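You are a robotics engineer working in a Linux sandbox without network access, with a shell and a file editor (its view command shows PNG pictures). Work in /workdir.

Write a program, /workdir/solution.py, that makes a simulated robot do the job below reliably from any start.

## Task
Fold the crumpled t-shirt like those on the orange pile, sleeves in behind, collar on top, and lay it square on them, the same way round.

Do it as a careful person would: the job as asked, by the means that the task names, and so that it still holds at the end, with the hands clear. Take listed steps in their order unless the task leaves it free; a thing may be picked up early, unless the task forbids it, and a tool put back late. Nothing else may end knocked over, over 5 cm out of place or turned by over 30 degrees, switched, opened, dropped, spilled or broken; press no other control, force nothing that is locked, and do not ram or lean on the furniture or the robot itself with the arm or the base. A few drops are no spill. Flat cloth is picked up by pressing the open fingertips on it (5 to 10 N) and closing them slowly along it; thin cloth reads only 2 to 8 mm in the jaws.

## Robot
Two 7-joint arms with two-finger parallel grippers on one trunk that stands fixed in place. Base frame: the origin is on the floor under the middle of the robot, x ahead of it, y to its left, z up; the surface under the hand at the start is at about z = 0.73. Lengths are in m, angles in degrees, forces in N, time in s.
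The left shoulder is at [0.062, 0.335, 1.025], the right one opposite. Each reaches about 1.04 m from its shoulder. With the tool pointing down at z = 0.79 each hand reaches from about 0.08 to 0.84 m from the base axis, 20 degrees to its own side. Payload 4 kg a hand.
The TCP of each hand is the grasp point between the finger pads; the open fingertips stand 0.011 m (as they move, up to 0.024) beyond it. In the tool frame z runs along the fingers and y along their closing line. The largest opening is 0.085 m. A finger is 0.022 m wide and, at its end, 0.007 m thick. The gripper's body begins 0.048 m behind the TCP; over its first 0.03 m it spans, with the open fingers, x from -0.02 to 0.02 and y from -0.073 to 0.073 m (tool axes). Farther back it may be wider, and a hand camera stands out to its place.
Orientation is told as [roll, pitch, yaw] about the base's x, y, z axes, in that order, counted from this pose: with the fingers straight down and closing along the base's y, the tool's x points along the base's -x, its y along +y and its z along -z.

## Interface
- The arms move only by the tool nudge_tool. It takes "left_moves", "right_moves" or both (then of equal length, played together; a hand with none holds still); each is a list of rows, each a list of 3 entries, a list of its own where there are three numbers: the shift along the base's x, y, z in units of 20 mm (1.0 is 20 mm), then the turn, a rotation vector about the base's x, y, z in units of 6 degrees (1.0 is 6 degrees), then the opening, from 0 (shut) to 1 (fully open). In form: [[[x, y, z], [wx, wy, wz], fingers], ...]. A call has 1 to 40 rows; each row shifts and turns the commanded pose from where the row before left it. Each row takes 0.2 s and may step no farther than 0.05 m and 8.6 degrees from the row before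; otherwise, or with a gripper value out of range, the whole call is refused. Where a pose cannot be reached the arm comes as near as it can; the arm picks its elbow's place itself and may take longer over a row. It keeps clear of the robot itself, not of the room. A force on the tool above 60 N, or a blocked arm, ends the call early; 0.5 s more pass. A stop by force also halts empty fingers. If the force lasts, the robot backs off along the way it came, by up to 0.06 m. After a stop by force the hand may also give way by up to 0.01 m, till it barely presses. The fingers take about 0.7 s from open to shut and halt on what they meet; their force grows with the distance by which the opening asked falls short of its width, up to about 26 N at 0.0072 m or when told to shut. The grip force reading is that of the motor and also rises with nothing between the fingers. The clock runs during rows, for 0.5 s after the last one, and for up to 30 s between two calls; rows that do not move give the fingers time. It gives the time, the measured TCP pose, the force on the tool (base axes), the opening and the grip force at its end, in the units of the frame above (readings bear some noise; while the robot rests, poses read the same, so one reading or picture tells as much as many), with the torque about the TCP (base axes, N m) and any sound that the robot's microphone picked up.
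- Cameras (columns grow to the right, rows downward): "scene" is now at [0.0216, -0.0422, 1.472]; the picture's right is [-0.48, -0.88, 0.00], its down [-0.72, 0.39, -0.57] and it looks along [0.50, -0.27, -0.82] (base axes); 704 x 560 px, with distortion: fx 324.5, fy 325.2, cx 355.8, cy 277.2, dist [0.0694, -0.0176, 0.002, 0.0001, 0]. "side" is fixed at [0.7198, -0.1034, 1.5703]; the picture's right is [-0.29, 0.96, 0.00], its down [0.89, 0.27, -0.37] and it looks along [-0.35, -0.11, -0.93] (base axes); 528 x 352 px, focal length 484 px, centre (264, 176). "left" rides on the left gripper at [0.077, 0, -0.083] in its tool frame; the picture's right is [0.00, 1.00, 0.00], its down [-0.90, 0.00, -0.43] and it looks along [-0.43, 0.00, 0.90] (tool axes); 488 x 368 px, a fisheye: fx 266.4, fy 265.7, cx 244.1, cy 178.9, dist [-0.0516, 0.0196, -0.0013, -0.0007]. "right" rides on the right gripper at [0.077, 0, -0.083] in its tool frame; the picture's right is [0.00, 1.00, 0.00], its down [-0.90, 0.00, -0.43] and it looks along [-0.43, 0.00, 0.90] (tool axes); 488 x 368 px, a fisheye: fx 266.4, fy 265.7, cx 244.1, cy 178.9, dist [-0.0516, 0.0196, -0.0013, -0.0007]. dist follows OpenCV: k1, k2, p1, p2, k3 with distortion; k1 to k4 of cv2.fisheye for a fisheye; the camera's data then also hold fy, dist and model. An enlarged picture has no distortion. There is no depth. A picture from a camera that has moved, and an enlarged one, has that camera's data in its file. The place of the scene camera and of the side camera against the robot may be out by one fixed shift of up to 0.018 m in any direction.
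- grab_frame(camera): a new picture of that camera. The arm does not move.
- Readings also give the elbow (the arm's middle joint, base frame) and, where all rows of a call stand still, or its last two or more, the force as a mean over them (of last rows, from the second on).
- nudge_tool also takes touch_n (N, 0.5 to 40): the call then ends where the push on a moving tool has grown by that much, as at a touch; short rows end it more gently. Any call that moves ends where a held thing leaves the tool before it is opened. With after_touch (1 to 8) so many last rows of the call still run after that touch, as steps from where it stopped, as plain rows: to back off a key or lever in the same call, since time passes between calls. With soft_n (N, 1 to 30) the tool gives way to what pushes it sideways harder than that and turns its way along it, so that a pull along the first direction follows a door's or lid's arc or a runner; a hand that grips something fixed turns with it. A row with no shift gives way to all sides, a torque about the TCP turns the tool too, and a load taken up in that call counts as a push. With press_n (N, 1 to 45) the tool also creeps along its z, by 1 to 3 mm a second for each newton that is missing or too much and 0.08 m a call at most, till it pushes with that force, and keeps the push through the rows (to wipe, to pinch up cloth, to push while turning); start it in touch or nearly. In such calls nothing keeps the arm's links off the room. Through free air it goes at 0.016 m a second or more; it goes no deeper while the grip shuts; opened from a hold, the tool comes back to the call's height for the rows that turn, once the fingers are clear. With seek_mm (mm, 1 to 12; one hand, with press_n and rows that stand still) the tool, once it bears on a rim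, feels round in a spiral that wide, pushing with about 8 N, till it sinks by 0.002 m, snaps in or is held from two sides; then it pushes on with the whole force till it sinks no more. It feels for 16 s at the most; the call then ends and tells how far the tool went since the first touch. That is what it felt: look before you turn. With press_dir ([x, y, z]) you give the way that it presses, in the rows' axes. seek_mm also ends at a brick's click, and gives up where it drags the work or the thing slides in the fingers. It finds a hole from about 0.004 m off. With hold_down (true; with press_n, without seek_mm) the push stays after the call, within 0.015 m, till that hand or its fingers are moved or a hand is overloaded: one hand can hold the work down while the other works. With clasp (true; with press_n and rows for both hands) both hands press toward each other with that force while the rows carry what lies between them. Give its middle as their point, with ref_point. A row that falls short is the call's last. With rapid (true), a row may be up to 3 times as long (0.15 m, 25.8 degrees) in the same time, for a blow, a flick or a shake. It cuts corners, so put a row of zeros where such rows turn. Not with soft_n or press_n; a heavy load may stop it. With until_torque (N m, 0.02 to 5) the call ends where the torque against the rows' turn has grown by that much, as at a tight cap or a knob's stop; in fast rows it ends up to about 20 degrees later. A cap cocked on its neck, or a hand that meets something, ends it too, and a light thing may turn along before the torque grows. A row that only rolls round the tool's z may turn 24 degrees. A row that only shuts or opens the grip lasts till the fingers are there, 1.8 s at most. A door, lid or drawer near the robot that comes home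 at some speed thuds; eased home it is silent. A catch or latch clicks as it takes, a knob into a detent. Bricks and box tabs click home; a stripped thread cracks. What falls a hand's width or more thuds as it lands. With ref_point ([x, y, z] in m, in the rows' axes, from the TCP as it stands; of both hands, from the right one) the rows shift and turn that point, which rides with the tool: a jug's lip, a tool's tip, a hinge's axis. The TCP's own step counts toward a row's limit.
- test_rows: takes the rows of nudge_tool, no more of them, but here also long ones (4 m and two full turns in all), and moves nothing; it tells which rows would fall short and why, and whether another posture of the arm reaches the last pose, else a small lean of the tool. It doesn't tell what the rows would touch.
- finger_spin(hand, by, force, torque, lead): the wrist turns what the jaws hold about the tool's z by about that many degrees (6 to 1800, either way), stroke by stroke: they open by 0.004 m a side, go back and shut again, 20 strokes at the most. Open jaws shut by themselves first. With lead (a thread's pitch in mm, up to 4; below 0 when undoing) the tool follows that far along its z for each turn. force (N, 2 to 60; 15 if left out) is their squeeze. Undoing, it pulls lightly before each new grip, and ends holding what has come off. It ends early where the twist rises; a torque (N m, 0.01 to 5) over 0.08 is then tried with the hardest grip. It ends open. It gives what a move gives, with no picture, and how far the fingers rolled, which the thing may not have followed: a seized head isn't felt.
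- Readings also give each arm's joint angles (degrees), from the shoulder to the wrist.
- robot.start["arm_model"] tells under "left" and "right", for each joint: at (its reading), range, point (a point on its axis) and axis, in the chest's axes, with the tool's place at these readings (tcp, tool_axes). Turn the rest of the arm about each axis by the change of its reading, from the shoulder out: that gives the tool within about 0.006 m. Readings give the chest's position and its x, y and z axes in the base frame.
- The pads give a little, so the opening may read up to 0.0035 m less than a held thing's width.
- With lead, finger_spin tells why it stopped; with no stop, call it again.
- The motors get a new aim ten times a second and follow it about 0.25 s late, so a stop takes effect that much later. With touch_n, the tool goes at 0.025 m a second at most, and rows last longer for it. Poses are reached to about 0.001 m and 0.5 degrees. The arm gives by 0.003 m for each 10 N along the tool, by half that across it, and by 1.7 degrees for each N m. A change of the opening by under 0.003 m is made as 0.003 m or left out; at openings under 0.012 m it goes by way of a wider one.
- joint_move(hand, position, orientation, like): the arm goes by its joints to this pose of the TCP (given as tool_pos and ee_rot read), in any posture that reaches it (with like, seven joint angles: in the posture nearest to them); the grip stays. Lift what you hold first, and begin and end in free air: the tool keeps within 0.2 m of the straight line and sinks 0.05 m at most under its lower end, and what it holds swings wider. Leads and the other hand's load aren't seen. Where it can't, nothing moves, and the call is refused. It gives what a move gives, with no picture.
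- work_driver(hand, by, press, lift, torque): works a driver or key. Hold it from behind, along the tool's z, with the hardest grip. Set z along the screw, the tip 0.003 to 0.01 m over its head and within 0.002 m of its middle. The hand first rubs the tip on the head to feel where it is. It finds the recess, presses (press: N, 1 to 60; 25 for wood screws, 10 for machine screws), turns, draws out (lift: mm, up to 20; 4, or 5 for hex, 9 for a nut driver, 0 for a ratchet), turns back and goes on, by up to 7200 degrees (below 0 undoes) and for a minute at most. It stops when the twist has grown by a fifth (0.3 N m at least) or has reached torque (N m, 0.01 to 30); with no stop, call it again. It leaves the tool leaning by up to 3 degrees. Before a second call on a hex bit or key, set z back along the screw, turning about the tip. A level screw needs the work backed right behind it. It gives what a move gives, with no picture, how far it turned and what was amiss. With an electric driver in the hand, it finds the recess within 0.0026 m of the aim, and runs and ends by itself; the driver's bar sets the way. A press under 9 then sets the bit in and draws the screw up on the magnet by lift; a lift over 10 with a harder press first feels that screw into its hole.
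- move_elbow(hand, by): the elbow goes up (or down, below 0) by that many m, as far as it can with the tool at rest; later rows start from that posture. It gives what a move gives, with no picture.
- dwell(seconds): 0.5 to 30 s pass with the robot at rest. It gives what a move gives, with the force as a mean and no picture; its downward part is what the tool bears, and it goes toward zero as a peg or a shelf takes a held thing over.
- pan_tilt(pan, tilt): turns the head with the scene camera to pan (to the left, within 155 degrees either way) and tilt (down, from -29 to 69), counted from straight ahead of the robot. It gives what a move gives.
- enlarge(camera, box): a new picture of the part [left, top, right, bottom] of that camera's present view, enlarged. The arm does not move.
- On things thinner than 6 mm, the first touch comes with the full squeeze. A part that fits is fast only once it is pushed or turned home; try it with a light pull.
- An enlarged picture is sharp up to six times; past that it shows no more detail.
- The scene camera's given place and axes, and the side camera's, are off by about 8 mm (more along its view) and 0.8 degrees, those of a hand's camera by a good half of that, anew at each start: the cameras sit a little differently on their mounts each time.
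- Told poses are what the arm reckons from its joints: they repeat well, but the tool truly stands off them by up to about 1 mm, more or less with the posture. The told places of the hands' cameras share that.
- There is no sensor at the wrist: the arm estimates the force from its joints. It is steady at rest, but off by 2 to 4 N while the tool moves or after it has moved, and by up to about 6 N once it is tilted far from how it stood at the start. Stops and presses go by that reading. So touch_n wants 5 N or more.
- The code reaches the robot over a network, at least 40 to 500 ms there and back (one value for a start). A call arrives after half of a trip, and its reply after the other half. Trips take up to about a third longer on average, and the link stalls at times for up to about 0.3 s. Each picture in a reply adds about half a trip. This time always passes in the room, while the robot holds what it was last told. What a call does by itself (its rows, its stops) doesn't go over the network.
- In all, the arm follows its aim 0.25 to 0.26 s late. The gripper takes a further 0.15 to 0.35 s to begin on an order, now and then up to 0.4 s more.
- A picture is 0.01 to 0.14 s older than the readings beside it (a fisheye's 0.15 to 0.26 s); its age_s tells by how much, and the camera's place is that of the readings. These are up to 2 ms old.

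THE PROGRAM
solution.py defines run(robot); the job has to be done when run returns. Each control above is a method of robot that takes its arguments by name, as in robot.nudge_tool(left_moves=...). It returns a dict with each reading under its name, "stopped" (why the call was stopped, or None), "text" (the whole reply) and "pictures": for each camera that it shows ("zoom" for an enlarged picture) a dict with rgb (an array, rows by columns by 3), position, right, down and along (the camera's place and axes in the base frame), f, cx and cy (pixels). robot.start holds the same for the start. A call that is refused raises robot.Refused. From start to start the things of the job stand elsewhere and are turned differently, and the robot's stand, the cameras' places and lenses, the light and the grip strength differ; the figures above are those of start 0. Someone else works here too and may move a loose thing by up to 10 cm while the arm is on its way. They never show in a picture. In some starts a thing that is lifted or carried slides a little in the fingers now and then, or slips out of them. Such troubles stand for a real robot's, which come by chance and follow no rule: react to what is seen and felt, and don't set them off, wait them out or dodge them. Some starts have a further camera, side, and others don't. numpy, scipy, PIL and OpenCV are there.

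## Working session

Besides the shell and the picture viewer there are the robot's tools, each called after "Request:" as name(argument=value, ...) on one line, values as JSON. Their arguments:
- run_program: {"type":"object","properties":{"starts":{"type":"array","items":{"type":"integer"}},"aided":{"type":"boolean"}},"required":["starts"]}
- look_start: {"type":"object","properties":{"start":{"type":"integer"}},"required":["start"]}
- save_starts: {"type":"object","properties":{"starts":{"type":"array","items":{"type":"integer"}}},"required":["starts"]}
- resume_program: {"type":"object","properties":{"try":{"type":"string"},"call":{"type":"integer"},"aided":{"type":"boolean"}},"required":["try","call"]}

Start 0 reads:
time_s: 0.0
left_tool_pos: [0.4571, 0.0562, 0.9987]
left_ee_rot: [0.0, -0.1, 0.0]
left_wrist_force: [0.0, 0.0, 0.0]
left_torque: [0.0, 0.0, 0.0]
left_finger_gap: 0.0851
left_finger_force: 0.1
left_joint angles: [21.6, 27.3, -20.2, 81.5, 9.6, 72.8, 137.4]
left_elbow: [0.24, 0.2648, 1.3999]
right_tool_pos: [0.457, -0.4299, 1.0431]
right_ee_rot: [-0.1, 0.0, 0.0]
right_wrist_force: [0.0, 0.0, 0.0]
right_torque: [0.0, 0.0, 0.0]
right_finger_gap: 0.0851
right_finger_force: 0.1
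right_joint angles: [31.9, 22.3, 66.2, 91.8, -20.6, 79.4, -143.5]
right_elbow: [0.2051, -0.2499, 1.4119]
chest position: [0.0001, -0.0001, 1.0247]
chest axes: [[1.0, -0.0002, 0.0], [0.0002, 1.0, 0.0], [0.0, 0.0, 1.0]]
head pan, tilt: [-28.5, 55.0]
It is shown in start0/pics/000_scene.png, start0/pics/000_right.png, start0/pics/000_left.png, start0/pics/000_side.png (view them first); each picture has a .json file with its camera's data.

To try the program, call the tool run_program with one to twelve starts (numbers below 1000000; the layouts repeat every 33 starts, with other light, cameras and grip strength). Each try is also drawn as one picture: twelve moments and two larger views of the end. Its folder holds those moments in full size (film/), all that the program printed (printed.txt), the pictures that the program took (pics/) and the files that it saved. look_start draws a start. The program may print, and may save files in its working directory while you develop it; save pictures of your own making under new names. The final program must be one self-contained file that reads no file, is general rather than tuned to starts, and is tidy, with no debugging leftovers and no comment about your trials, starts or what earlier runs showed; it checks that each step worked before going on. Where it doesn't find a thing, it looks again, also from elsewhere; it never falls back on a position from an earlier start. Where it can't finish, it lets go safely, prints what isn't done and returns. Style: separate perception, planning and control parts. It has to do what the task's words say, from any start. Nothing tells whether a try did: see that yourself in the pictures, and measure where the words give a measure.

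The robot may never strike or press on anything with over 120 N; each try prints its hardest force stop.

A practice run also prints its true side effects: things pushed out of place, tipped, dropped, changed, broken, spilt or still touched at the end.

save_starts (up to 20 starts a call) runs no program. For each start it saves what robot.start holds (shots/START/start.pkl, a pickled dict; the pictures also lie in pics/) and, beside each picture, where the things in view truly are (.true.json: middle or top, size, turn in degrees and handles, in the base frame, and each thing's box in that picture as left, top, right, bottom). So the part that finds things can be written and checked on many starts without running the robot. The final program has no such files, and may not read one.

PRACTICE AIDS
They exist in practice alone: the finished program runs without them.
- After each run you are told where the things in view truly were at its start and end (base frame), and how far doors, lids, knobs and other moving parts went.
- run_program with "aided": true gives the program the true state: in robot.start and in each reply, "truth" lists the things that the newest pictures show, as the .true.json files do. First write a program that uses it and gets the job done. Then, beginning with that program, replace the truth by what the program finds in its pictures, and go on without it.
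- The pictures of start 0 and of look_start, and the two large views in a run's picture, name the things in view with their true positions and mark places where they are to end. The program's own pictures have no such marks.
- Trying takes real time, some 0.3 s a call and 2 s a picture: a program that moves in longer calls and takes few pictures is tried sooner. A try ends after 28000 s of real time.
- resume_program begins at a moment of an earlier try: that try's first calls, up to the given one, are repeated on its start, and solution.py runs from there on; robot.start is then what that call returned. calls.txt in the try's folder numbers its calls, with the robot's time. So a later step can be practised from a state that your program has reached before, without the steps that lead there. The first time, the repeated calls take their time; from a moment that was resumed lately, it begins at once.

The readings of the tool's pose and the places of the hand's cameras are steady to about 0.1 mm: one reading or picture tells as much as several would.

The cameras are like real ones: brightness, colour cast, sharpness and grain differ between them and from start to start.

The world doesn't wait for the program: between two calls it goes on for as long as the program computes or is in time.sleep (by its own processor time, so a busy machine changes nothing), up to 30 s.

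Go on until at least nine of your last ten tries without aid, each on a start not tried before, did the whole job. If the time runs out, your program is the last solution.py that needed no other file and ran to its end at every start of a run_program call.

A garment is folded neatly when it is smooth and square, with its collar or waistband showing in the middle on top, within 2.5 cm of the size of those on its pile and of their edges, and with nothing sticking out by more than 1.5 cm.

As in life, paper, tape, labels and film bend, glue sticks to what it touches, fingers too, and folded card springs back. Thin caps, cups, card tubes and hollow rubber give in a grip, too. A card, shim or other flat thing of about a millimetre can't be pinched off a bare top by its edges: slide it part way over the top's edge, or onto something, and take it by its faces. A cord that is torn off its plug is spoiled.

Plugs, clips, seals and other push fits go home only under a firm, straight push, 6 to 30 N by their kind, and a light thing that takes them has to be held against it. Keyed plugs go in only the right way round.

```bash
cd /workdir && ls -laR . | head -50 && cat start0/pics/*.json && nproc && free -g && python3 -c "import sys, numpy, scipy, cv2; print(sys.version, numpy.__version__, scipy.__version__, cv2.__version__)"
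```

```text
.:
total 16
drwxr-xr-x  4 agent agent 4096 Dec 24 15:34 .
drwxr-xr-x 22 root  root  4096 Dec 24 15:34 ..
drwxr-xr-x  2 agent agent 4096 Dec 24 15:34 pics
drwxr-xr-x  3 agent agent 4096 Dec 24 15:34 start0

./pics:
total 8
drwxr-xr-x 2 agent agent 4096 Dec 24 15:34 .
drwxr-xr-x 4 agent agent 4096 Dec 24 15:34 ..

./start0:
total 12
drwxr-xr-x 3 agent agent 4096 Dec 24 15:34 .
drwxr-xr-x 4 agent agent 4096 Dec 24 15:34 ..
drwxr-xr-x 2 agent agent 4096 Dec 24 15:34 pics

./start0/pics:
total 1264
drwxr-xr-x 2 agent agent   4096 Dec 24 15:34 .
drwxr-xr-x 3 agent agent   4096 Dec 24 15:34 ..
-rw-r--r-- 1 agent agent    274 Jan  1  1970 000_left.json
-rw-r--r-- 1 agent agent 218183 Jan  1  1970 000_left.png
-rw-r--r-- 1 agent agent    273 Jan  1  1970 000_right.json
-rw-r--r-- 1 agent agent 206502 Jan  1  1970 000_right.png
-rw-r--r-- 1 agent agent    274 Jan  1  1970 000_scene.json
-rw-r--r-- 1 agent agent 542198 Jan  1  1970 000_scene.png
-rw-r--r-- 1 agent agent    196 Jan  1  1970 000_side.json
-rw-r--r-- 1 agent agent 294203 Jan  1  1970 000_side.png
{"position": [0.3799, 0.0572, 1.0824], "right": [0.0009, 1.0, 0.0002], "down": [0.9021, -0.0009, 0.4315], "along": [0.4315, -0.0003, -0.9021], "f": 266.4, "cx": 244.1, "cy": 178.9, "fy": 265.7, "dist": [-0.0516, 0.0196, -0.0013, -0.0007], "model": "fisheye", "age_s": 0.212}{"position": [0.3796, -0.43, 1.1257], "right": [0.0003, 1.0, -0.0014], "down": [0.9026, 0.0003, 0.4306], "along": [0.4306, -0.0014, -0.9026], "f": 266.4, "cx": 244.1, "cy": 178.9, "fy": 265.7, "dist": [-0.0516, 0.0196, -0.0013, -0.0007], "model": "fisheye", "age_s": 0.228}{"position": [0.0216, -0.0422, 1.472], "right": [-0.478, -0.8784, 0.0], "down": [-0.7197, 0.3916, -0.5733], "along": [0.5036, -0.274, -0.8193], "f": 324.5, "cx": 355.8, "cy":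 277.2, "fy": 325.2, "dist": [0.0694, -0.0176, 0.002, 0.0001, 0], "model": "radial", "age_s": 0.052}{"position": [0.7198, -0.1034, 1.5703], "right": [-0.293, 0.9561, 0.0], "down": [0.89, 0.2727, -0.3654], "along": [-0.3494, -0.1071, -0.9308], "f": 483.6, "cx": 264.0, "cy": 176.0, "age_s": 0.023}2
               total        used        free      shared  buff/cache   available
Mem:               3           0           3           0           0           3
Swap:              0           0           0
3.13.15 (main, Aug  5 2026, 12:25:43) [GCC 15.3.0] 2.3.5 1.16.1 4.12.0
```

View /workdir/start0/pics/000_scene.png

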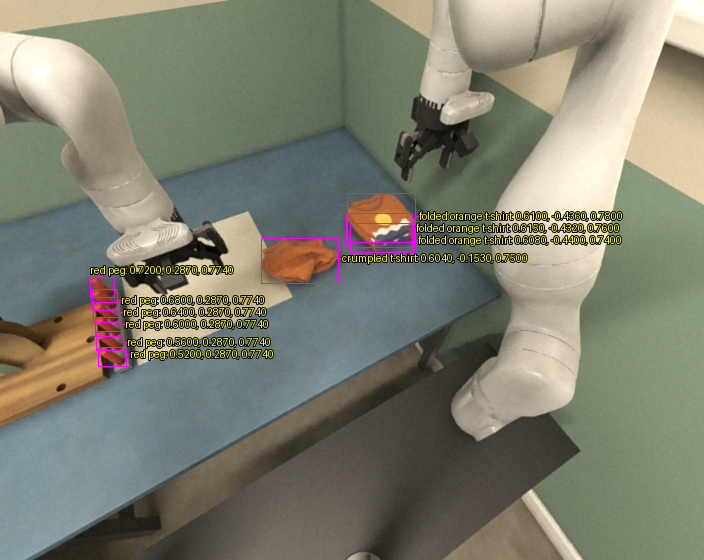

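View /workdir/start0/pics/000_side.png

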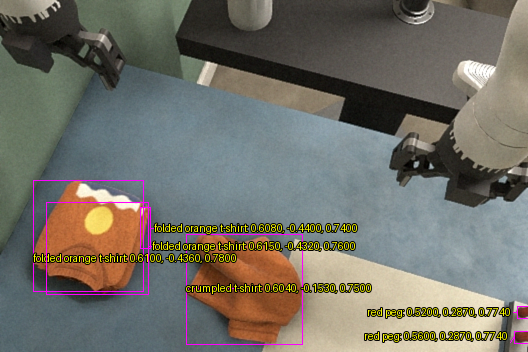

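View /workdir/start0/pics/000_left.png

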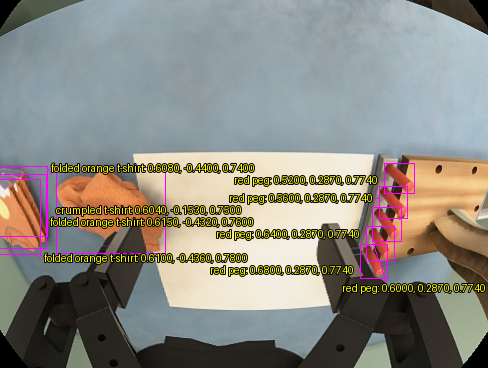

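View /workdir/start0/pics/000_right.png

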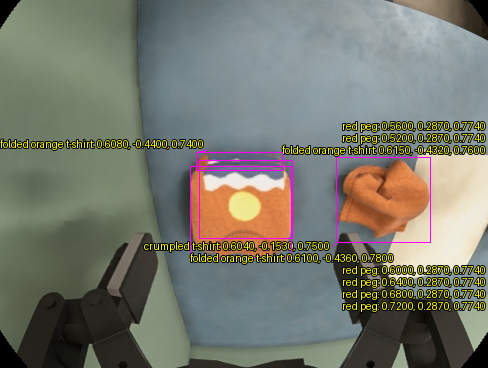

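Request:
save_starts(starts=[0,1,2,3,4,5,6,7,8,9,10,11,12,13,14,15,16,17,18,19])

```text
shots/0: start.pkl, pics/000_scene.true.json, pics/000_right.true.json, pics/000_left.true.json, pics/000_side.true.json
shots/1: start.pkl, pics/000_scene.true.json, pics/000_right.true.json, pics/000_left.true.json, pics/000_side.true.json
shots/2: start.pkl, pics/000_scene.true.json, pics/000_right.true.json, pics/000_left.true.json, pics/000_side.true.json
shots/3: start.pkl, pics/000_scene.true.json, pics/000_right.true.json, pics/000_left.true.json, pics/000_side.true.json
shots/4: start.pkl, pics/000_scene.true.json, pics/000_right.true.json, pics/000_left.true.json, pics/000_side.true.json
shots/5: start.pkl, pics/000_scene.true.json, pics/000_right.true.json, pics/000_left.true.json, pics/000_side.true.json
shots/6: start.pkl, pics/000_scene.true.json, pics/000_right.true.json, pics/000_left.true.json, pics/000_side.true.json
shots/7: start.pkl, pics/000_scene.true.json, pics/000_right.true.json, pics/000_left.true.json, pics/000_side.true.json
shots/8: start.pkl, pics/000_scene.true.json, pics/000_right.true.json, pics/000_left.true.json, pics/000_side.true.json
shots/9: start.pkl, pics/000_scene.true.json, pics/000_right.true.json, pics/000_left.true.json, pics/000_side.true.json
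shots/10: start.pkl, pics/000_scene.true.json, pics/000_right.true.json, pics/000_left.true.json, pics/000_side.true.json
shots/11: start.pkl, pics/000_scene.true.json, pics/000_right.true.json, pics/000_left.true.json, pics/000_side.true.json
shots/12: start.pkl, pics/000_scene.true.json, pics/000_right.true.json, pics/000_left.true.json, pics/000_side.true.json
shots/13: start.pkl, pics/000_scene.true.json, pics/000_right.true.json, pics/000_left.true.json, pics/000_side.true.json
shots/14: start.pkl, pics/000_scene.true.json, pics/000_right.true.json, pics/000_left.true.json, pics/000_side.true.json
shots/15: start.pkl, pics/000_scene.true.json, pics/000_right.true.json, pics/000_left.true.json, pics/000_side.true.json
shots/16: start.pkl, pics/000_scene.true.json, pics/000_right.true.json, pics/000_left.true.json, pics/000_side.true.json
shots/17: start.pkl, pics/000_scene.true.json, pics/000_right.true.json, pics/000_left.true.json, pics/000_side.true.json
shots/18: start.pkl, pics/000_scene.true.json, pics/000_right.true.json, pics/000_left.true.json, pics/000_side.true.json
shots/19: start.pkl, pics/000_scene.true.json, pics/000_right.true.json, pics/000_left.true.json, pics/000_side.true.json
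```

Request:
look_start(start=1)

```text
time_s: 0.0
left_tool_pos: [0.4542, 0.0696, 1.0699]
left_ee_rot: [0.0, 0.0, -0.1]
left_wrist_force: [0.0, 0.0, 0.0]
left_torque: [0.0, 0.0, 0.0]
left_finger_gap: 0.0851
left_finger_force: 0.0
left_joint angles: [22.5, 23.5, -17.1, 73.4, 6.8, 84.0, 141.1]
left_elbow: [0.216, 0.272, 1.411]
right_tool_pos: [0.5345, -0.3252, 0.9908]
right_ee_rot: [0.0, -0.1, 0.0]
right_wrist_force: [0.0, 0.0, 0.0]
right_torque: [0.0, 0.0, 0.0]
right_finger_gap: 0.0851
right_finger_force: 0.0
right_joint angles: [37.2, 34.4, 62.0, 86.0, -30.7, 78.0, -152.9]
right_elbow: [0.2579, -0.1909, 1.3691]
chest position: [-0.0001, 0.0001, 1.0248]
chest axes: [[1.0, -0.0002, 0.0], [0.0002, 1.0, 0.0], [0.0, 0.0, 1.0]]
head pan, tilt: [-4.7, 49.6]
pictures: runs/002_start1/pics/000_scene.png, runs/002_start1/pics/000_right.png, runs/002_start1/pics/000_left.png, runs/002_start1/pics/000_side.png
```

Request:
save_starts(starts=[20,21,22,23,24,25,26,27,28,29,30,31,32,33,34,35,36,66])

```text
shots/20: start.pkl, pics/000_scene.true.json, pics/000_right.true.json, pics/000_left.true.json, pics/000_side.true.json
shots/21: start.pkl, pics/000_scene.true.json, pics/000_right.true.json, pics/000_left.true.json, pics/000_side.true.json
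shots/22: start.pkl, pics/000_scene.true.json, pics/000_right.true.json, pics/000_left.true.json, pics/000_side.true.json
shots/23: start.pkl, pics/000_scene.true.json, pics/000_right.true.json, pics/000_left.true.json, pics/000_side.true.json
shots/24: start.pkl, pics/000_scene.true.json, pics/000_right.true.json, pics/000_left.true.json, pics/000_side.true.json
shots/25: start.pkl, pics/000_scene.true.json, pics/000_right.true.json, pics/000_left.true.json, pics/000_side.true.json
shots/26: start.pkl, pics/000_scene.true.json, pics/000_right.true.json, pics/000_left.true.json, pics/000_side.true.json
shots/27: start.pkl, pics/000_scene.true.json, pics/000_right.true.json, pics/000_left.true.json, pics/000_side.true.json
shots/28: start.pkl, pics/000_scene.true.json, pics/000_right.true.json, pics/000_left.true.json, pics/000_side.true.json
shots/29: start.pkl, pics/000_scene.true.json, pics/000_right.true.json, pics/000_left.true.json, pics/000_side.true.json
shots/30: start.pkl, pics/000_scene.true.json, pics/000_right.true.json, pics/000_left.true.json, pics/000_side.true.json
shots/31: start.pkl, pics/000_scene.true.json, pics/000_right.true.json, pics/000_left.true.json, pics/000_side.true.json
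shots/32: start.pkl, pics/000_scene.true.json, pics/000_right.true.json, pics/000_left.true.json, pics/000_side.true.json
shots/33: start.pkl, pics/000_scene.true.json, pics/000_right.true.json, pics/000_left.true.json, pics/000_side.true.json
shots/34: start.pkl, pics/000_scene.true.json, pics/000_right.true.json, pics/000_left.true.json, pics/000_side.true.json
shots/35: start.pkl, pics/000_scene.true.json, pics/000_right.true.json, pics/000_left.true.json, pics/000_side.true.json
shots/36: start.pkl, pics/000_scene.true.json, pics/000_right.true.json, pics/000_left.true.json, pics/000_side.true.json
shots/66: start.pkl, pics/000_scene.true.json, pics/000_right.true.json, pics/000_left.true.json, pics/000_side.true.json
```

```bash
cd /workdir && cat shots/0/pics/000_scene.true.json; echo; ls shots/0/pics; python3 -c "
import pickle
d=pickle.load(open('shots/0/start.pkl','rb'))
for k,v in d.items():
    if k=='pictures':
        for c,p in v.items(): print(c,{a:(b.shape if hasattr(b,'shape') and b.ndim==3 else b) for a,b in p.items()})
    else: print(k,':',v)
"; pip list 2>/dev/null; which gcc g++ cc
```

```text
{"time_s": 0.0, "things": [{"name": "crumpled t-shirt", "centre": [0.604, -0.153, 0.75], "corners": [[0.652, -0.257, 0.732], [0.685, -0.088, 0.738], [0.558, -0.097, 0.765], [0.553, -0.264, 0.752]], "top_z": 0.791, "own_corners": [[0.652, -0.257, 0.732], [0.564, -0.174, 0.731], [0.611, -0.087, 0.731], [0.682, -0.17, 0.737]], "lies_open": 0.27, "neck": [0.62, -0.197, 0.742], "box": [261, 238, 338, 283]}, {"name": "folded orange t-shirt", "centre": [0.61, -0.436, 0.78], "size": [0.163, 0.178, 0.02], "yaw": -90.0, "tilt": 0, "foot_top_z": [0.77, 0.79], "box": [347, 193, 415, 242]}, {"name": "folded orange t-shirt", "centre": [0.615, -0.432, 0.76], "size": [0.163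, 0.178, 0.02], "yaw": -89.0, "tilt": 0, "foot_top_z": [0.748, 0.772], "box": [346, 213, 412, 247]}, {"name": "red peg", "centre": [0.52, 0.287, 0.774], "size": [0.016, 0.016, 0.08], "yaw": -90.0, "tilt": 0, "foot_top_z": [0.734, 0.814], "box": [98, 347, 126, 366]}, {"name": "red peg", "centre": [0.56, 0.287, 0.774], "size": [0.016, 0.016, 0.08], "yaw": -90.0, "tilt": 0, "foot_top_z": [0.734, 0.814], "box": [96, 331, 123, 350]}, {"name": "folded orange t-shirt", "centre": [0.608, -0.44, 0.74], "size": [0.163, 0.178, 0.02], "yaw": -91.0, "tilt": 0, "foot_top_z": [0.728, 0.752], "box": [350, 223, 414, 252]}, {"name": "red peg", "centre": [0.6, 0.287, 0.774], "size": [0.016, 0.016, 0.08], "yaw": -90.0, "tilt": 0, "foot_top_z": [0.734, 0.814], "box": [95, 317, 121, 336]}, {"name": "red peg", "centre": [0.64, 0.287, 0.774], "size": [0.016, 0.016, 0.08], "yaw": -90.0, "tilt": 0, "foot_top_z": [0.734, 0.814], "box": [93, 302, 119, 322]}, {"name": "red peg", "centre": [0.68, 0.287, 0.774], "size": [0.016, 0.016, 0.08], "yaw": -90.0, "tilt": 0, "foot_top_z": [0.734, 0.814], "box": [92, 289, 117, 310]}, {"name": "red peg", "centre": [0.72, 0.287, 0.774], "size": [0.016, 0.016, 0.08], "yaw": -90.0, "tilt": 0, "foot_top_z": [0.734, 0.814], "box": [90, 277, 114, 297]}]}
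000_left.json
000_left.png
000_left.true.json
000_right.json
000_right.png
000_right.true.json
000_scene.json
000_scene.png
000_scene.true.json
000_side.json
000_side.png
000_side.true.json
stopped : None
text : time_s: 0.0
left_tool_pos: [0.4571, 0.0562, 0.9987]
left_ee_rot: [0.0, -0.1, 0.0]
left_wrist_force: [0.0, 0.0, 0.0]
left_torque: [0.0, 0.0, 0.0]
left_finger_gap: 0.0851
left_finger_force: 0.1
left_joint angles: [21.6, 27.3, -20.2, 81.5, 9.6, 72.8, 137.4]
left_elbow: [0.24, 0.2648, 1.3999]
right_tool_pos: [0.457, -0.4299, 1.0431]
right_ee_rot: [-0.1, 0.0, 0.0]
right_wrist_force: [0.0, 0.0, 0.0]
right_torque: [0.0, 0.0, 0.0]
right_finger_gap: 0.0851
right_finger_force: 0.1
right_joint angles: [31.9, 22.3, 66.2, 91.8, -20.6, 79.4, -143.5]
right_elbow: [0.2051, -0.2499, 1.4119]
chest position: [0.0001, -0.0001, 1.0247]
chest axes: [[1.0, -0.0002, 0.0], [0.0002, 1.0, 0.0], [0.0, 0.0, 1.0]]
head pan, tilt: [-28.5, 55.0]
time_s : 0.0
left_tool_pos : [0.4571, 0.0562, 0.9987]
left_ee_rot : [0.0, -0.1, 0.0]
left_wrist_force : [0.0, 0.0, 0.0]
left_torque : [0.0, 0.0, 0.0]
left_finger_gap : 0.0851
left_finger_force : 0.1
left_joint angles : [21.6, 27.3, -20.2, 81.5, 9.6, 72.8, 137.4]
left_elbow : [0.24, 0.2648, 1.3999]
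right_tool_pos : [0.457, -0.4299, 1.0431]
right_ee_rot : [-0.1, 0.0, 0.0]
right_wrist_force : [0.0, 0.0, 0.0]
right_torque : [0.0, 0.0, 0.0]
right_finger_gap : 0.0851
right_finger_force : 0.1
right_joint angles : [31.9, 22.3, 66.2, 91.8, -20.6, 79.4, -143.5]
right_elbow : [0.2051, -0.2499, 1.4119]
chest position : [0.0001, -0.0001, 1.0247]
chest axes : [[1.0, -0.0002, 0.0], [0.0002, 1.0, 0.0], [0.0, 0.0, 1.0]]
head pan, tilt : [-28.5, 55.0]
scene {'position': array([ 0.0216, -0.0422,  1.472 ]), 'right': array([-0.478 , -0.8784,  0.    ]), 'down': array([-0.7197,  0.3916, -0.5733]), 'along': array([ 0.5036, -0.274 , -0.8193]), 'f': 324.5, 'cx': 355.8, 'cy': 277.2, 'fy': 325.2, 'dist': array([ 0.0694, -0.0176,  0.002 ,  0.0001,  0.    ]), 'model': 'radial', 'age_s': 0.052, 'rgb': (560, 704, 3)}
right {'position': array([ 0.3796, -0.43  ,  1.1257]), 'right': array([ 3.0e-04,  1.0e+00, -1.4e-03]), 'down': array([9.026e-01, 3.000e-04, 4.306e-01]), 'along': array([ 0.4306, -0.0014, -0.9026]), 'f': 266.4, 'cx': 244.1, 'cy': 178.9, 'fy': 265.7, 'dist': array([-0.0516,  0.0196, -0.0013, -0.0007]), 'model': 'fisheye', 'age_s': 0.228, 'rgb': (368, 488, 3)}
left {'position': array([0.3799, 0.0572, 1.0824]), 'right': array([9.e-04, 1.e+00, 2.e-04]), 'down': array([ 9.021e-01, -9.000e-04,  4.315e-01]), 'along': array([ 4.315e-01, -3.000e-04, -9.021e-01]), 'f': 266.4, 'cx': 244.1, 'cy': 178.9, 'fy': 265.7, 'dist': array([-0.0516,  0.0196, -0.0013, -0.0007]), 'model': 'fisheye', 'age_s': 0.212, 'rgb': (368, 488, 3)}
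side {'position': array([ 0.7198, -0.1034,  1.5703]), 'right': array([-0.293 ,  0.9561,  0.    ]), 'down': array([ 0.89  ,  0.2727, -0.3654]), 'along': array([-0.3494, -0.1071, -0.9308]), 'f': 483.6, 'cx': 264.0, 'cy': 176.0, 'age_s': 0.023, 'rgb': (352, 528, 3)}
arm_model : {'left': {'at': [21.63, 27.3, -20.21, 81.5, 9.59, 72.81, 137.44], 'range': [[-175.0, 175.0], [-126.0, 126.0], [-175.0, 175.0], [2.0, 145.0], [-175.0, 175.0], [-117.0, 117.0], [-175.0, 175.0]], 'point': [[0.06, 0.33, -0.1284], [0.062, 0.335, 0.0], [0.154, 0.3054, 0.187], [0.2397, 0.265, 0.3749], [0.3823, 0.1254, 0.3146], [0.4568, 0.0567, 0.2834], [0.4569, 0.0566, 0.116]], 'axis': [[0.0, 0.0, -1.0], [0.3685, 0.9296, 0.0], [0.4263, -0.169, 0.8886], [0.6313, 0.7592, -0.1585], [0.7038, -0.6466, -0.2943], [0.6768, 0.7362, 0.0008], [0.0015, -0.0003, -1.0]], 'slides': [False, False, False, False, False, False, False], 'tcp': [0.4571, 0.0565, -0.0261], 'tool_axes': [[-1.0, 0.0005, -0.0015], [0.0005, 1.0, -0.0003], [0.0015, -0.0003, -1.0]]}, 'right': {'at': [31.94, 22.32, 66.24, 91.79, -20.64, 79.45, -143.47], 'range': [[-175.0, 175.0], [-126.0, 126.0], [-175.0, 175.0], [2.0, 145.0], [-175.0, 175.0], [-117.0, 117.0], [-175.0, 175.0]], 'point': [[0.06, -0.33, -0.1284], [0.0628, -0.3346, 0.0], [0.134, -0.2977, 0.1946], [0.2051, -0.2504, 0.387], [0.3729, -0.3674, 0.3469], [0.4567, -0.4293, 0.3276], [0.4569, -0.4295, 0.1602]], 'axis': [[0.0, 0.0, 1.0], [-0.529, 0.8486, 0.0], [-0.3223, -0.2009, -0.9251], [0.5054, 0.7898, -0.3476], [-0.79, 0.5856, 0.1818], [0.5953, 0.8035, -0.0011], [-0.0004, 0.0017, 1.0]], 'slides': [False, False, False, False, False, False, False], 'tcp': [0.457, -0.4297, 0.0181], 'tool_axes': [[-1.0, 0.0, -0.0004], [0.0, 1.0, -0.0017], [0.0004, -0.0017, -1.0]]}}which: no gcc in (/usr/local/sbin:/usr/local/bin:/usr/sbin:/usr/bin:/sbin:/bin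)
which: no g++ in (/usr/local/sbin:/usr/local/bin:/usr/sbin:/usr/bin:/sbin:/bin)
which: no cc in (/usr/local/sbin:/usr/local/bin:/usr/sbin:/usr/bin:/sbin:/bin)
```

```bash
cd /workdir && mkdir -p dev/v && cat > dev/sheet.py <<'E'
import pickle, numpy as np, cv2, sys
def sheet(ims, cols, name, scale=1.0, labels=None):
    ims=[cv2.resize(i,None,fx=scale,fy=scale,interpolation=cv2.INTER_AREA if scale<1 else cv2.INTER_CUBIC) for i in ims]
    h=max(i.shape[0] for i in ims); w=max(i.shape[1] for i in ims)
    rows=(len(ims)+cols-1)//cols
    out=np.zeros((rows*h,cols*w,3),np.uint8)
    for k,i in enumerate(ims):
        if i.ndim==2: i=np.dstack([i]*3)
        i=i.copy()
        if labels is not None: cv2.putText(i,str(labels[k]),(4,16),0,0.5,(255,255,0),1,cv2.LINE_AA)
        out[k//cols*h:k//cols*h+i.shape[0],k%cols*w:k%cols*w+i.shape[1]]=i
    cv2.imwrite(name,out[...,::-1])
if __name__=='__main__':
    for a in range(0,36,12):
        ims=[pickle.load(open(f'shots/{s}/start.pkl','rb'))['pictures']['scene']['rgb'] for s in range(a,a+12)]
        sheet(ims,4,f'dev/v/scene{a}.png',0.65,list(range(a,a+12)))
E
python3 dev/sheet.py; python3 - <<'E'
import json,pickle,glob
for s in list(range(37))+[66]:
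    th={}
    for f in glob.glob(f'shots/{s}/pics/*.true.json'):
        for t in json.load(open(f))['things']:
            th[(t['name'],tuple(t['centre']))]=t
    d=pickle.load(open(f'shots/{s}/start.pkl','rb'))
    sh=[t for t in th.values() if 'crumpled' in t['name']][0]
    pile=sorted([t for t in th.values() if 'folded' in t['name']],key=lambda t:-t['centre'][2])
    oth=sorted(set(t['name'] for t in th.values() if 'shirt' not in t['name']))
    print(s,'side' in d['pictures'],sh['centre'],sh['lies_open'],'|',len(pile),set(p['name'] for p in pile),pile[0]['centre'],pile[0]['size'],pile[0]['yaw'],oth, d['chest position'][2])
E
```

```text
0 True [0.604, -0.153, 0.75] 0.27 | 3 {'folded orange t-shirt'} [0.61, -0.436, 0.78] [0.163, 0.178, 0.02] -90.0 ['red peg'] 1.0247
1 True [0.643, -0.062, 0.75] 0.26 | 3 {'folded orange t-shirt'} [0.66, -0.336, 0.78] [0.163, 0.178, 0.02] -90.0 ['red peg'] 1.0248
2 True [0.513, -0.11, 0.75] 0.26 | 3 {'folded orange t-shirt'} [0.56, -0.386, 0.78] [0.163, 0.178, 0.02] -90.0 ['red peg'] 1.025
3 True [0.572, -0.098, 0.75] 0.27 | 3 {'folded orange t-shirt'} [0.61, -0.386, 0.78] [0.163, 0.178, 0.02] -90.0 ['red peg'] 1.0247
4 True [0.569, -0.178, 0.75] 0.26 | 3 {'folded orange t-shirt'} [0.61, -0.436, 0.78] [0.163, 0.178, 0.02] -90.0 ['red peg'] 1.0246
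5 True [0.561, -0.1, 0.75] 0.26 | 3 {'folded orange t-shirt'} [0.61, -0.386, 0.78] [0.163, 0.178, 0.02] -90.0 ['red peg'] 1.0246
6 True [0.654, -0.254, 0.75] 0.26 | 3 {'folded orange t-shirt'} [0.66, -0.536, 0.78] [0.163, 0.178, 0.02] -90.0 ['red peg'] 1.0249
7 True [0.587, -0.076, 0.75] 0.27 | 3 {'folded orange t-shirt'} [0.66, -0.336, 0.78] [0.163, 0.178, 0.02] -90.0 ['red peg'] 1.0248
8 True [0.571, -0.248, 0.75] 0.26 | 3 {'folded orange t-shirt'} [0.56, -0.536, 0.78] [0.163, 0.178, 0.02] -90.0 ['red peg'] 1.0249
9 True [0.57, -0.168, 0.75] 0.26 | 3 {'folded orange t-shirt'} [0.56, -0.436, 0.78] [0.163, 0.178, 0.02] -90.0 ['red peg'] 1.0249
10 True [0.627, -0.085, 0.75] 0.26 | 3 {'folded orange t-shirt'} [0.66, -0.336, 0.78] [0.163, 0.178, 0.02] -90.0 ['red peg'] 1.0249
11 True [0.679, -0.123, 0.75] 0.26 | 3 {'folded orange t-shirt'} [0.71, -0.386, 0.78] [0.163, 0.178, 0.02] -90.0 ['red peg'] 1.0248
12 True [0.604, -0.153, 0.75] 0.26 | 3 {'folded orange t-shirt'} [0.66, -0.436, 0.78] [0.163, 0.178, 0.02] -90.0 ['red peg'] 1.0248
13 True [0.542, -0.092, 0.75] 0.27 | 3 {'folded orange t-shirt'} [0.56, -0.386, 0.78] [0.163, 0.178, 0.02] -90.0 ['red peg'] 1.0249
14 True [0.634, -0.18, 0.75] 0.26 | 3 {'folded orange t-shirt'} [0.71, -0.436, 0.78] [0.163, 0.178, 0.02] -90.0 ['red peg'] 1.0249
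15 True [0.52, -0.163, 0.75] 0.27 | 3 {'folded orange t-shirt'} [0.56, -0.436, 0.78] [0.163, 0.178, 0.02] -90.0 ['red peg'] 1.0249
16 True [0.535, -0.158, 0.75] 0.26 | 3 {'folded orange t-shirt'} [0.56, -0.436, 0.78] [0.163, 0.178, 0.02] -90.0 ['red peg'] 1.0248
17 True [0.565, -0.209, 0.75] 0.27 | 3 {'folded orange t-shirt'} [0.61, -0.486, 0.78] [0.163, 0.178, 0.02] -90.0 ['red peg'] 1.0247
18 True [0.599, -0.108, 0.75] 0.26 | 3 {'folded orange t-shirt'} [0.66, -0.386, 0.78] [0.163, 0.178, 0.02] -90.0 [] 1.0248
19 True [0.591, -0.086, 0.75] 0.27 | 3 {'folded orange t-shirt'} [0.61, -0.336, 0.78] [0.163, 0.178, 0.02] -90.0 ['red peg'] 1.0249
20 True [0.639, -0.128, 0.75] 0.26 | 3 {'folded orange t-shirt'} [0.71, -0.386, 0.78] [0.163, 0.178, 0.02] -90.0 ['red peg'] 1.025
21 True [0.61, -0.267, 0.75] 0.27 | 3 {'folded orange t-shirt'} [0.56, -0.536, 0.78] [0.163, 0.178, 0.02] -90.0 ['red peg'] 1.0248
22 True [0.616, -0.071, 0.75] 0.27 | 3 {'folded orange t-shirt'} [0.61, -0.336, 0.78] [0.163, 0.178, 0.02] -90.0 ['red peg'] 1.0248
23 True [0.5, -0.212, 0.75] 0.26 | 3 {'folded orange t-shirt'} [0.56, -0.486, 0.78] [0.163, 0.178, 0.02] -90.0 ['red peg'] 1.0249
24 True [0.523, -0.087, 0.75] 0.26 | 3 {'folded orange t-shirt'} [0.56, -0.336, 0.78] [0.163, 0.178, 0.02] -90.0 ['red peg'] 1.0248
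25 True [0.641, -0.23, 0.75] 0.26 | 3 {'folded orange t-shirt'} [0.61, -0.486, 0.78] [0.163, 0.178, 0.02] -90.0 ['red peg'] 1.0249
26 True [0.704, -0.288, 0.75] 0.26 | 3 {'folded orange t-shirt'} [0.71, -0.536, 0.78] [0.163, 0.178, 0.02] -90.0 ['red peg'] 1.0249
27 True [0.672, -0.104, 0.75] 0.27 | 3 {'folded orange t-shirt'} [0.71, -0.386, 0.78] [0.163, 0.178, 0.02] -90.0 ['red peg'] 1.0247
28 True [0.632, -0.199, 0.75] 0.26 | 3 {'folded orange t-shirt'} [0.66, -0.486, 0.78] [0.163, 0.178, 0.02] -90.0 ['red peg'] 1.0247
29 True [0.641, -0.152, 0.75] 0.26 | 3 {'folded orange t-shirt'} [0.66, -0.436, 0.78] [0.163, 0.178, 0.02] -90.0 ['red peg'] 1.0248
30 True [0.611, -0.177, 0.75] 0.26 | 3 {'folded orange t-shirt'} [0.61, -0.436, 0.78] [0.163, 0.178, 0.02] -90.0 ['red peg'] 1.025
31 True [0.673, -0.167, 0.75] 0.26 | 3 {'folded orange t-shirt'} [0.61, -0.436, 0.78] [0.163, 0.178, 0.02] -90.0 ['red peg'] 1.0248
32 True [0.605, -0.213, 0.75] 0.26 | 3 {'folded orange t-shirt'} [0.56, -0.486, 0.78] [0.163, 0.178, 0.02] -90.0 ['red peg'] 1.0248
33 True [0.604, -0.153, 0.75] 0.27 | 3 {'folded orange t-shirt'} [0.61, -0.436, 0.78] [0.163, 0.178, 0.02] -90.0 ['red peg'] 1.0248
34 True [0.643, -0.062, 0.75] 0.26 | 3 {'folded orange t-shirt'} [0.66, -0.336, 0.78] [0.163, 0.178, 0.02] -90.0 ['red peg'] 1.0248
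35 True [0.513, -0.11, 0.75] 0.26 | 3 {'folded orange t-shirt'} [0.56, -0.386, 0.78] [0.163, 0.178, 0.02] -90.0 ['red peg'] 1.0248
36 True [0.572, -0.098, 0.75] 0.27 | 3 {'folded orange t-shirt'} [0.61, -0.386, 0.78] [0.163, 0.178, 0.02] -90.0 ['red peg'] 1.0248
66 True [0.604, -0.153, 0.75] 0.27 | 3 {'folded orange t-shirt'} [0.61, -0.436, 0.78] [0.163, 0.178, 0.02] -90.0 ['red peg'] 1.0248
```

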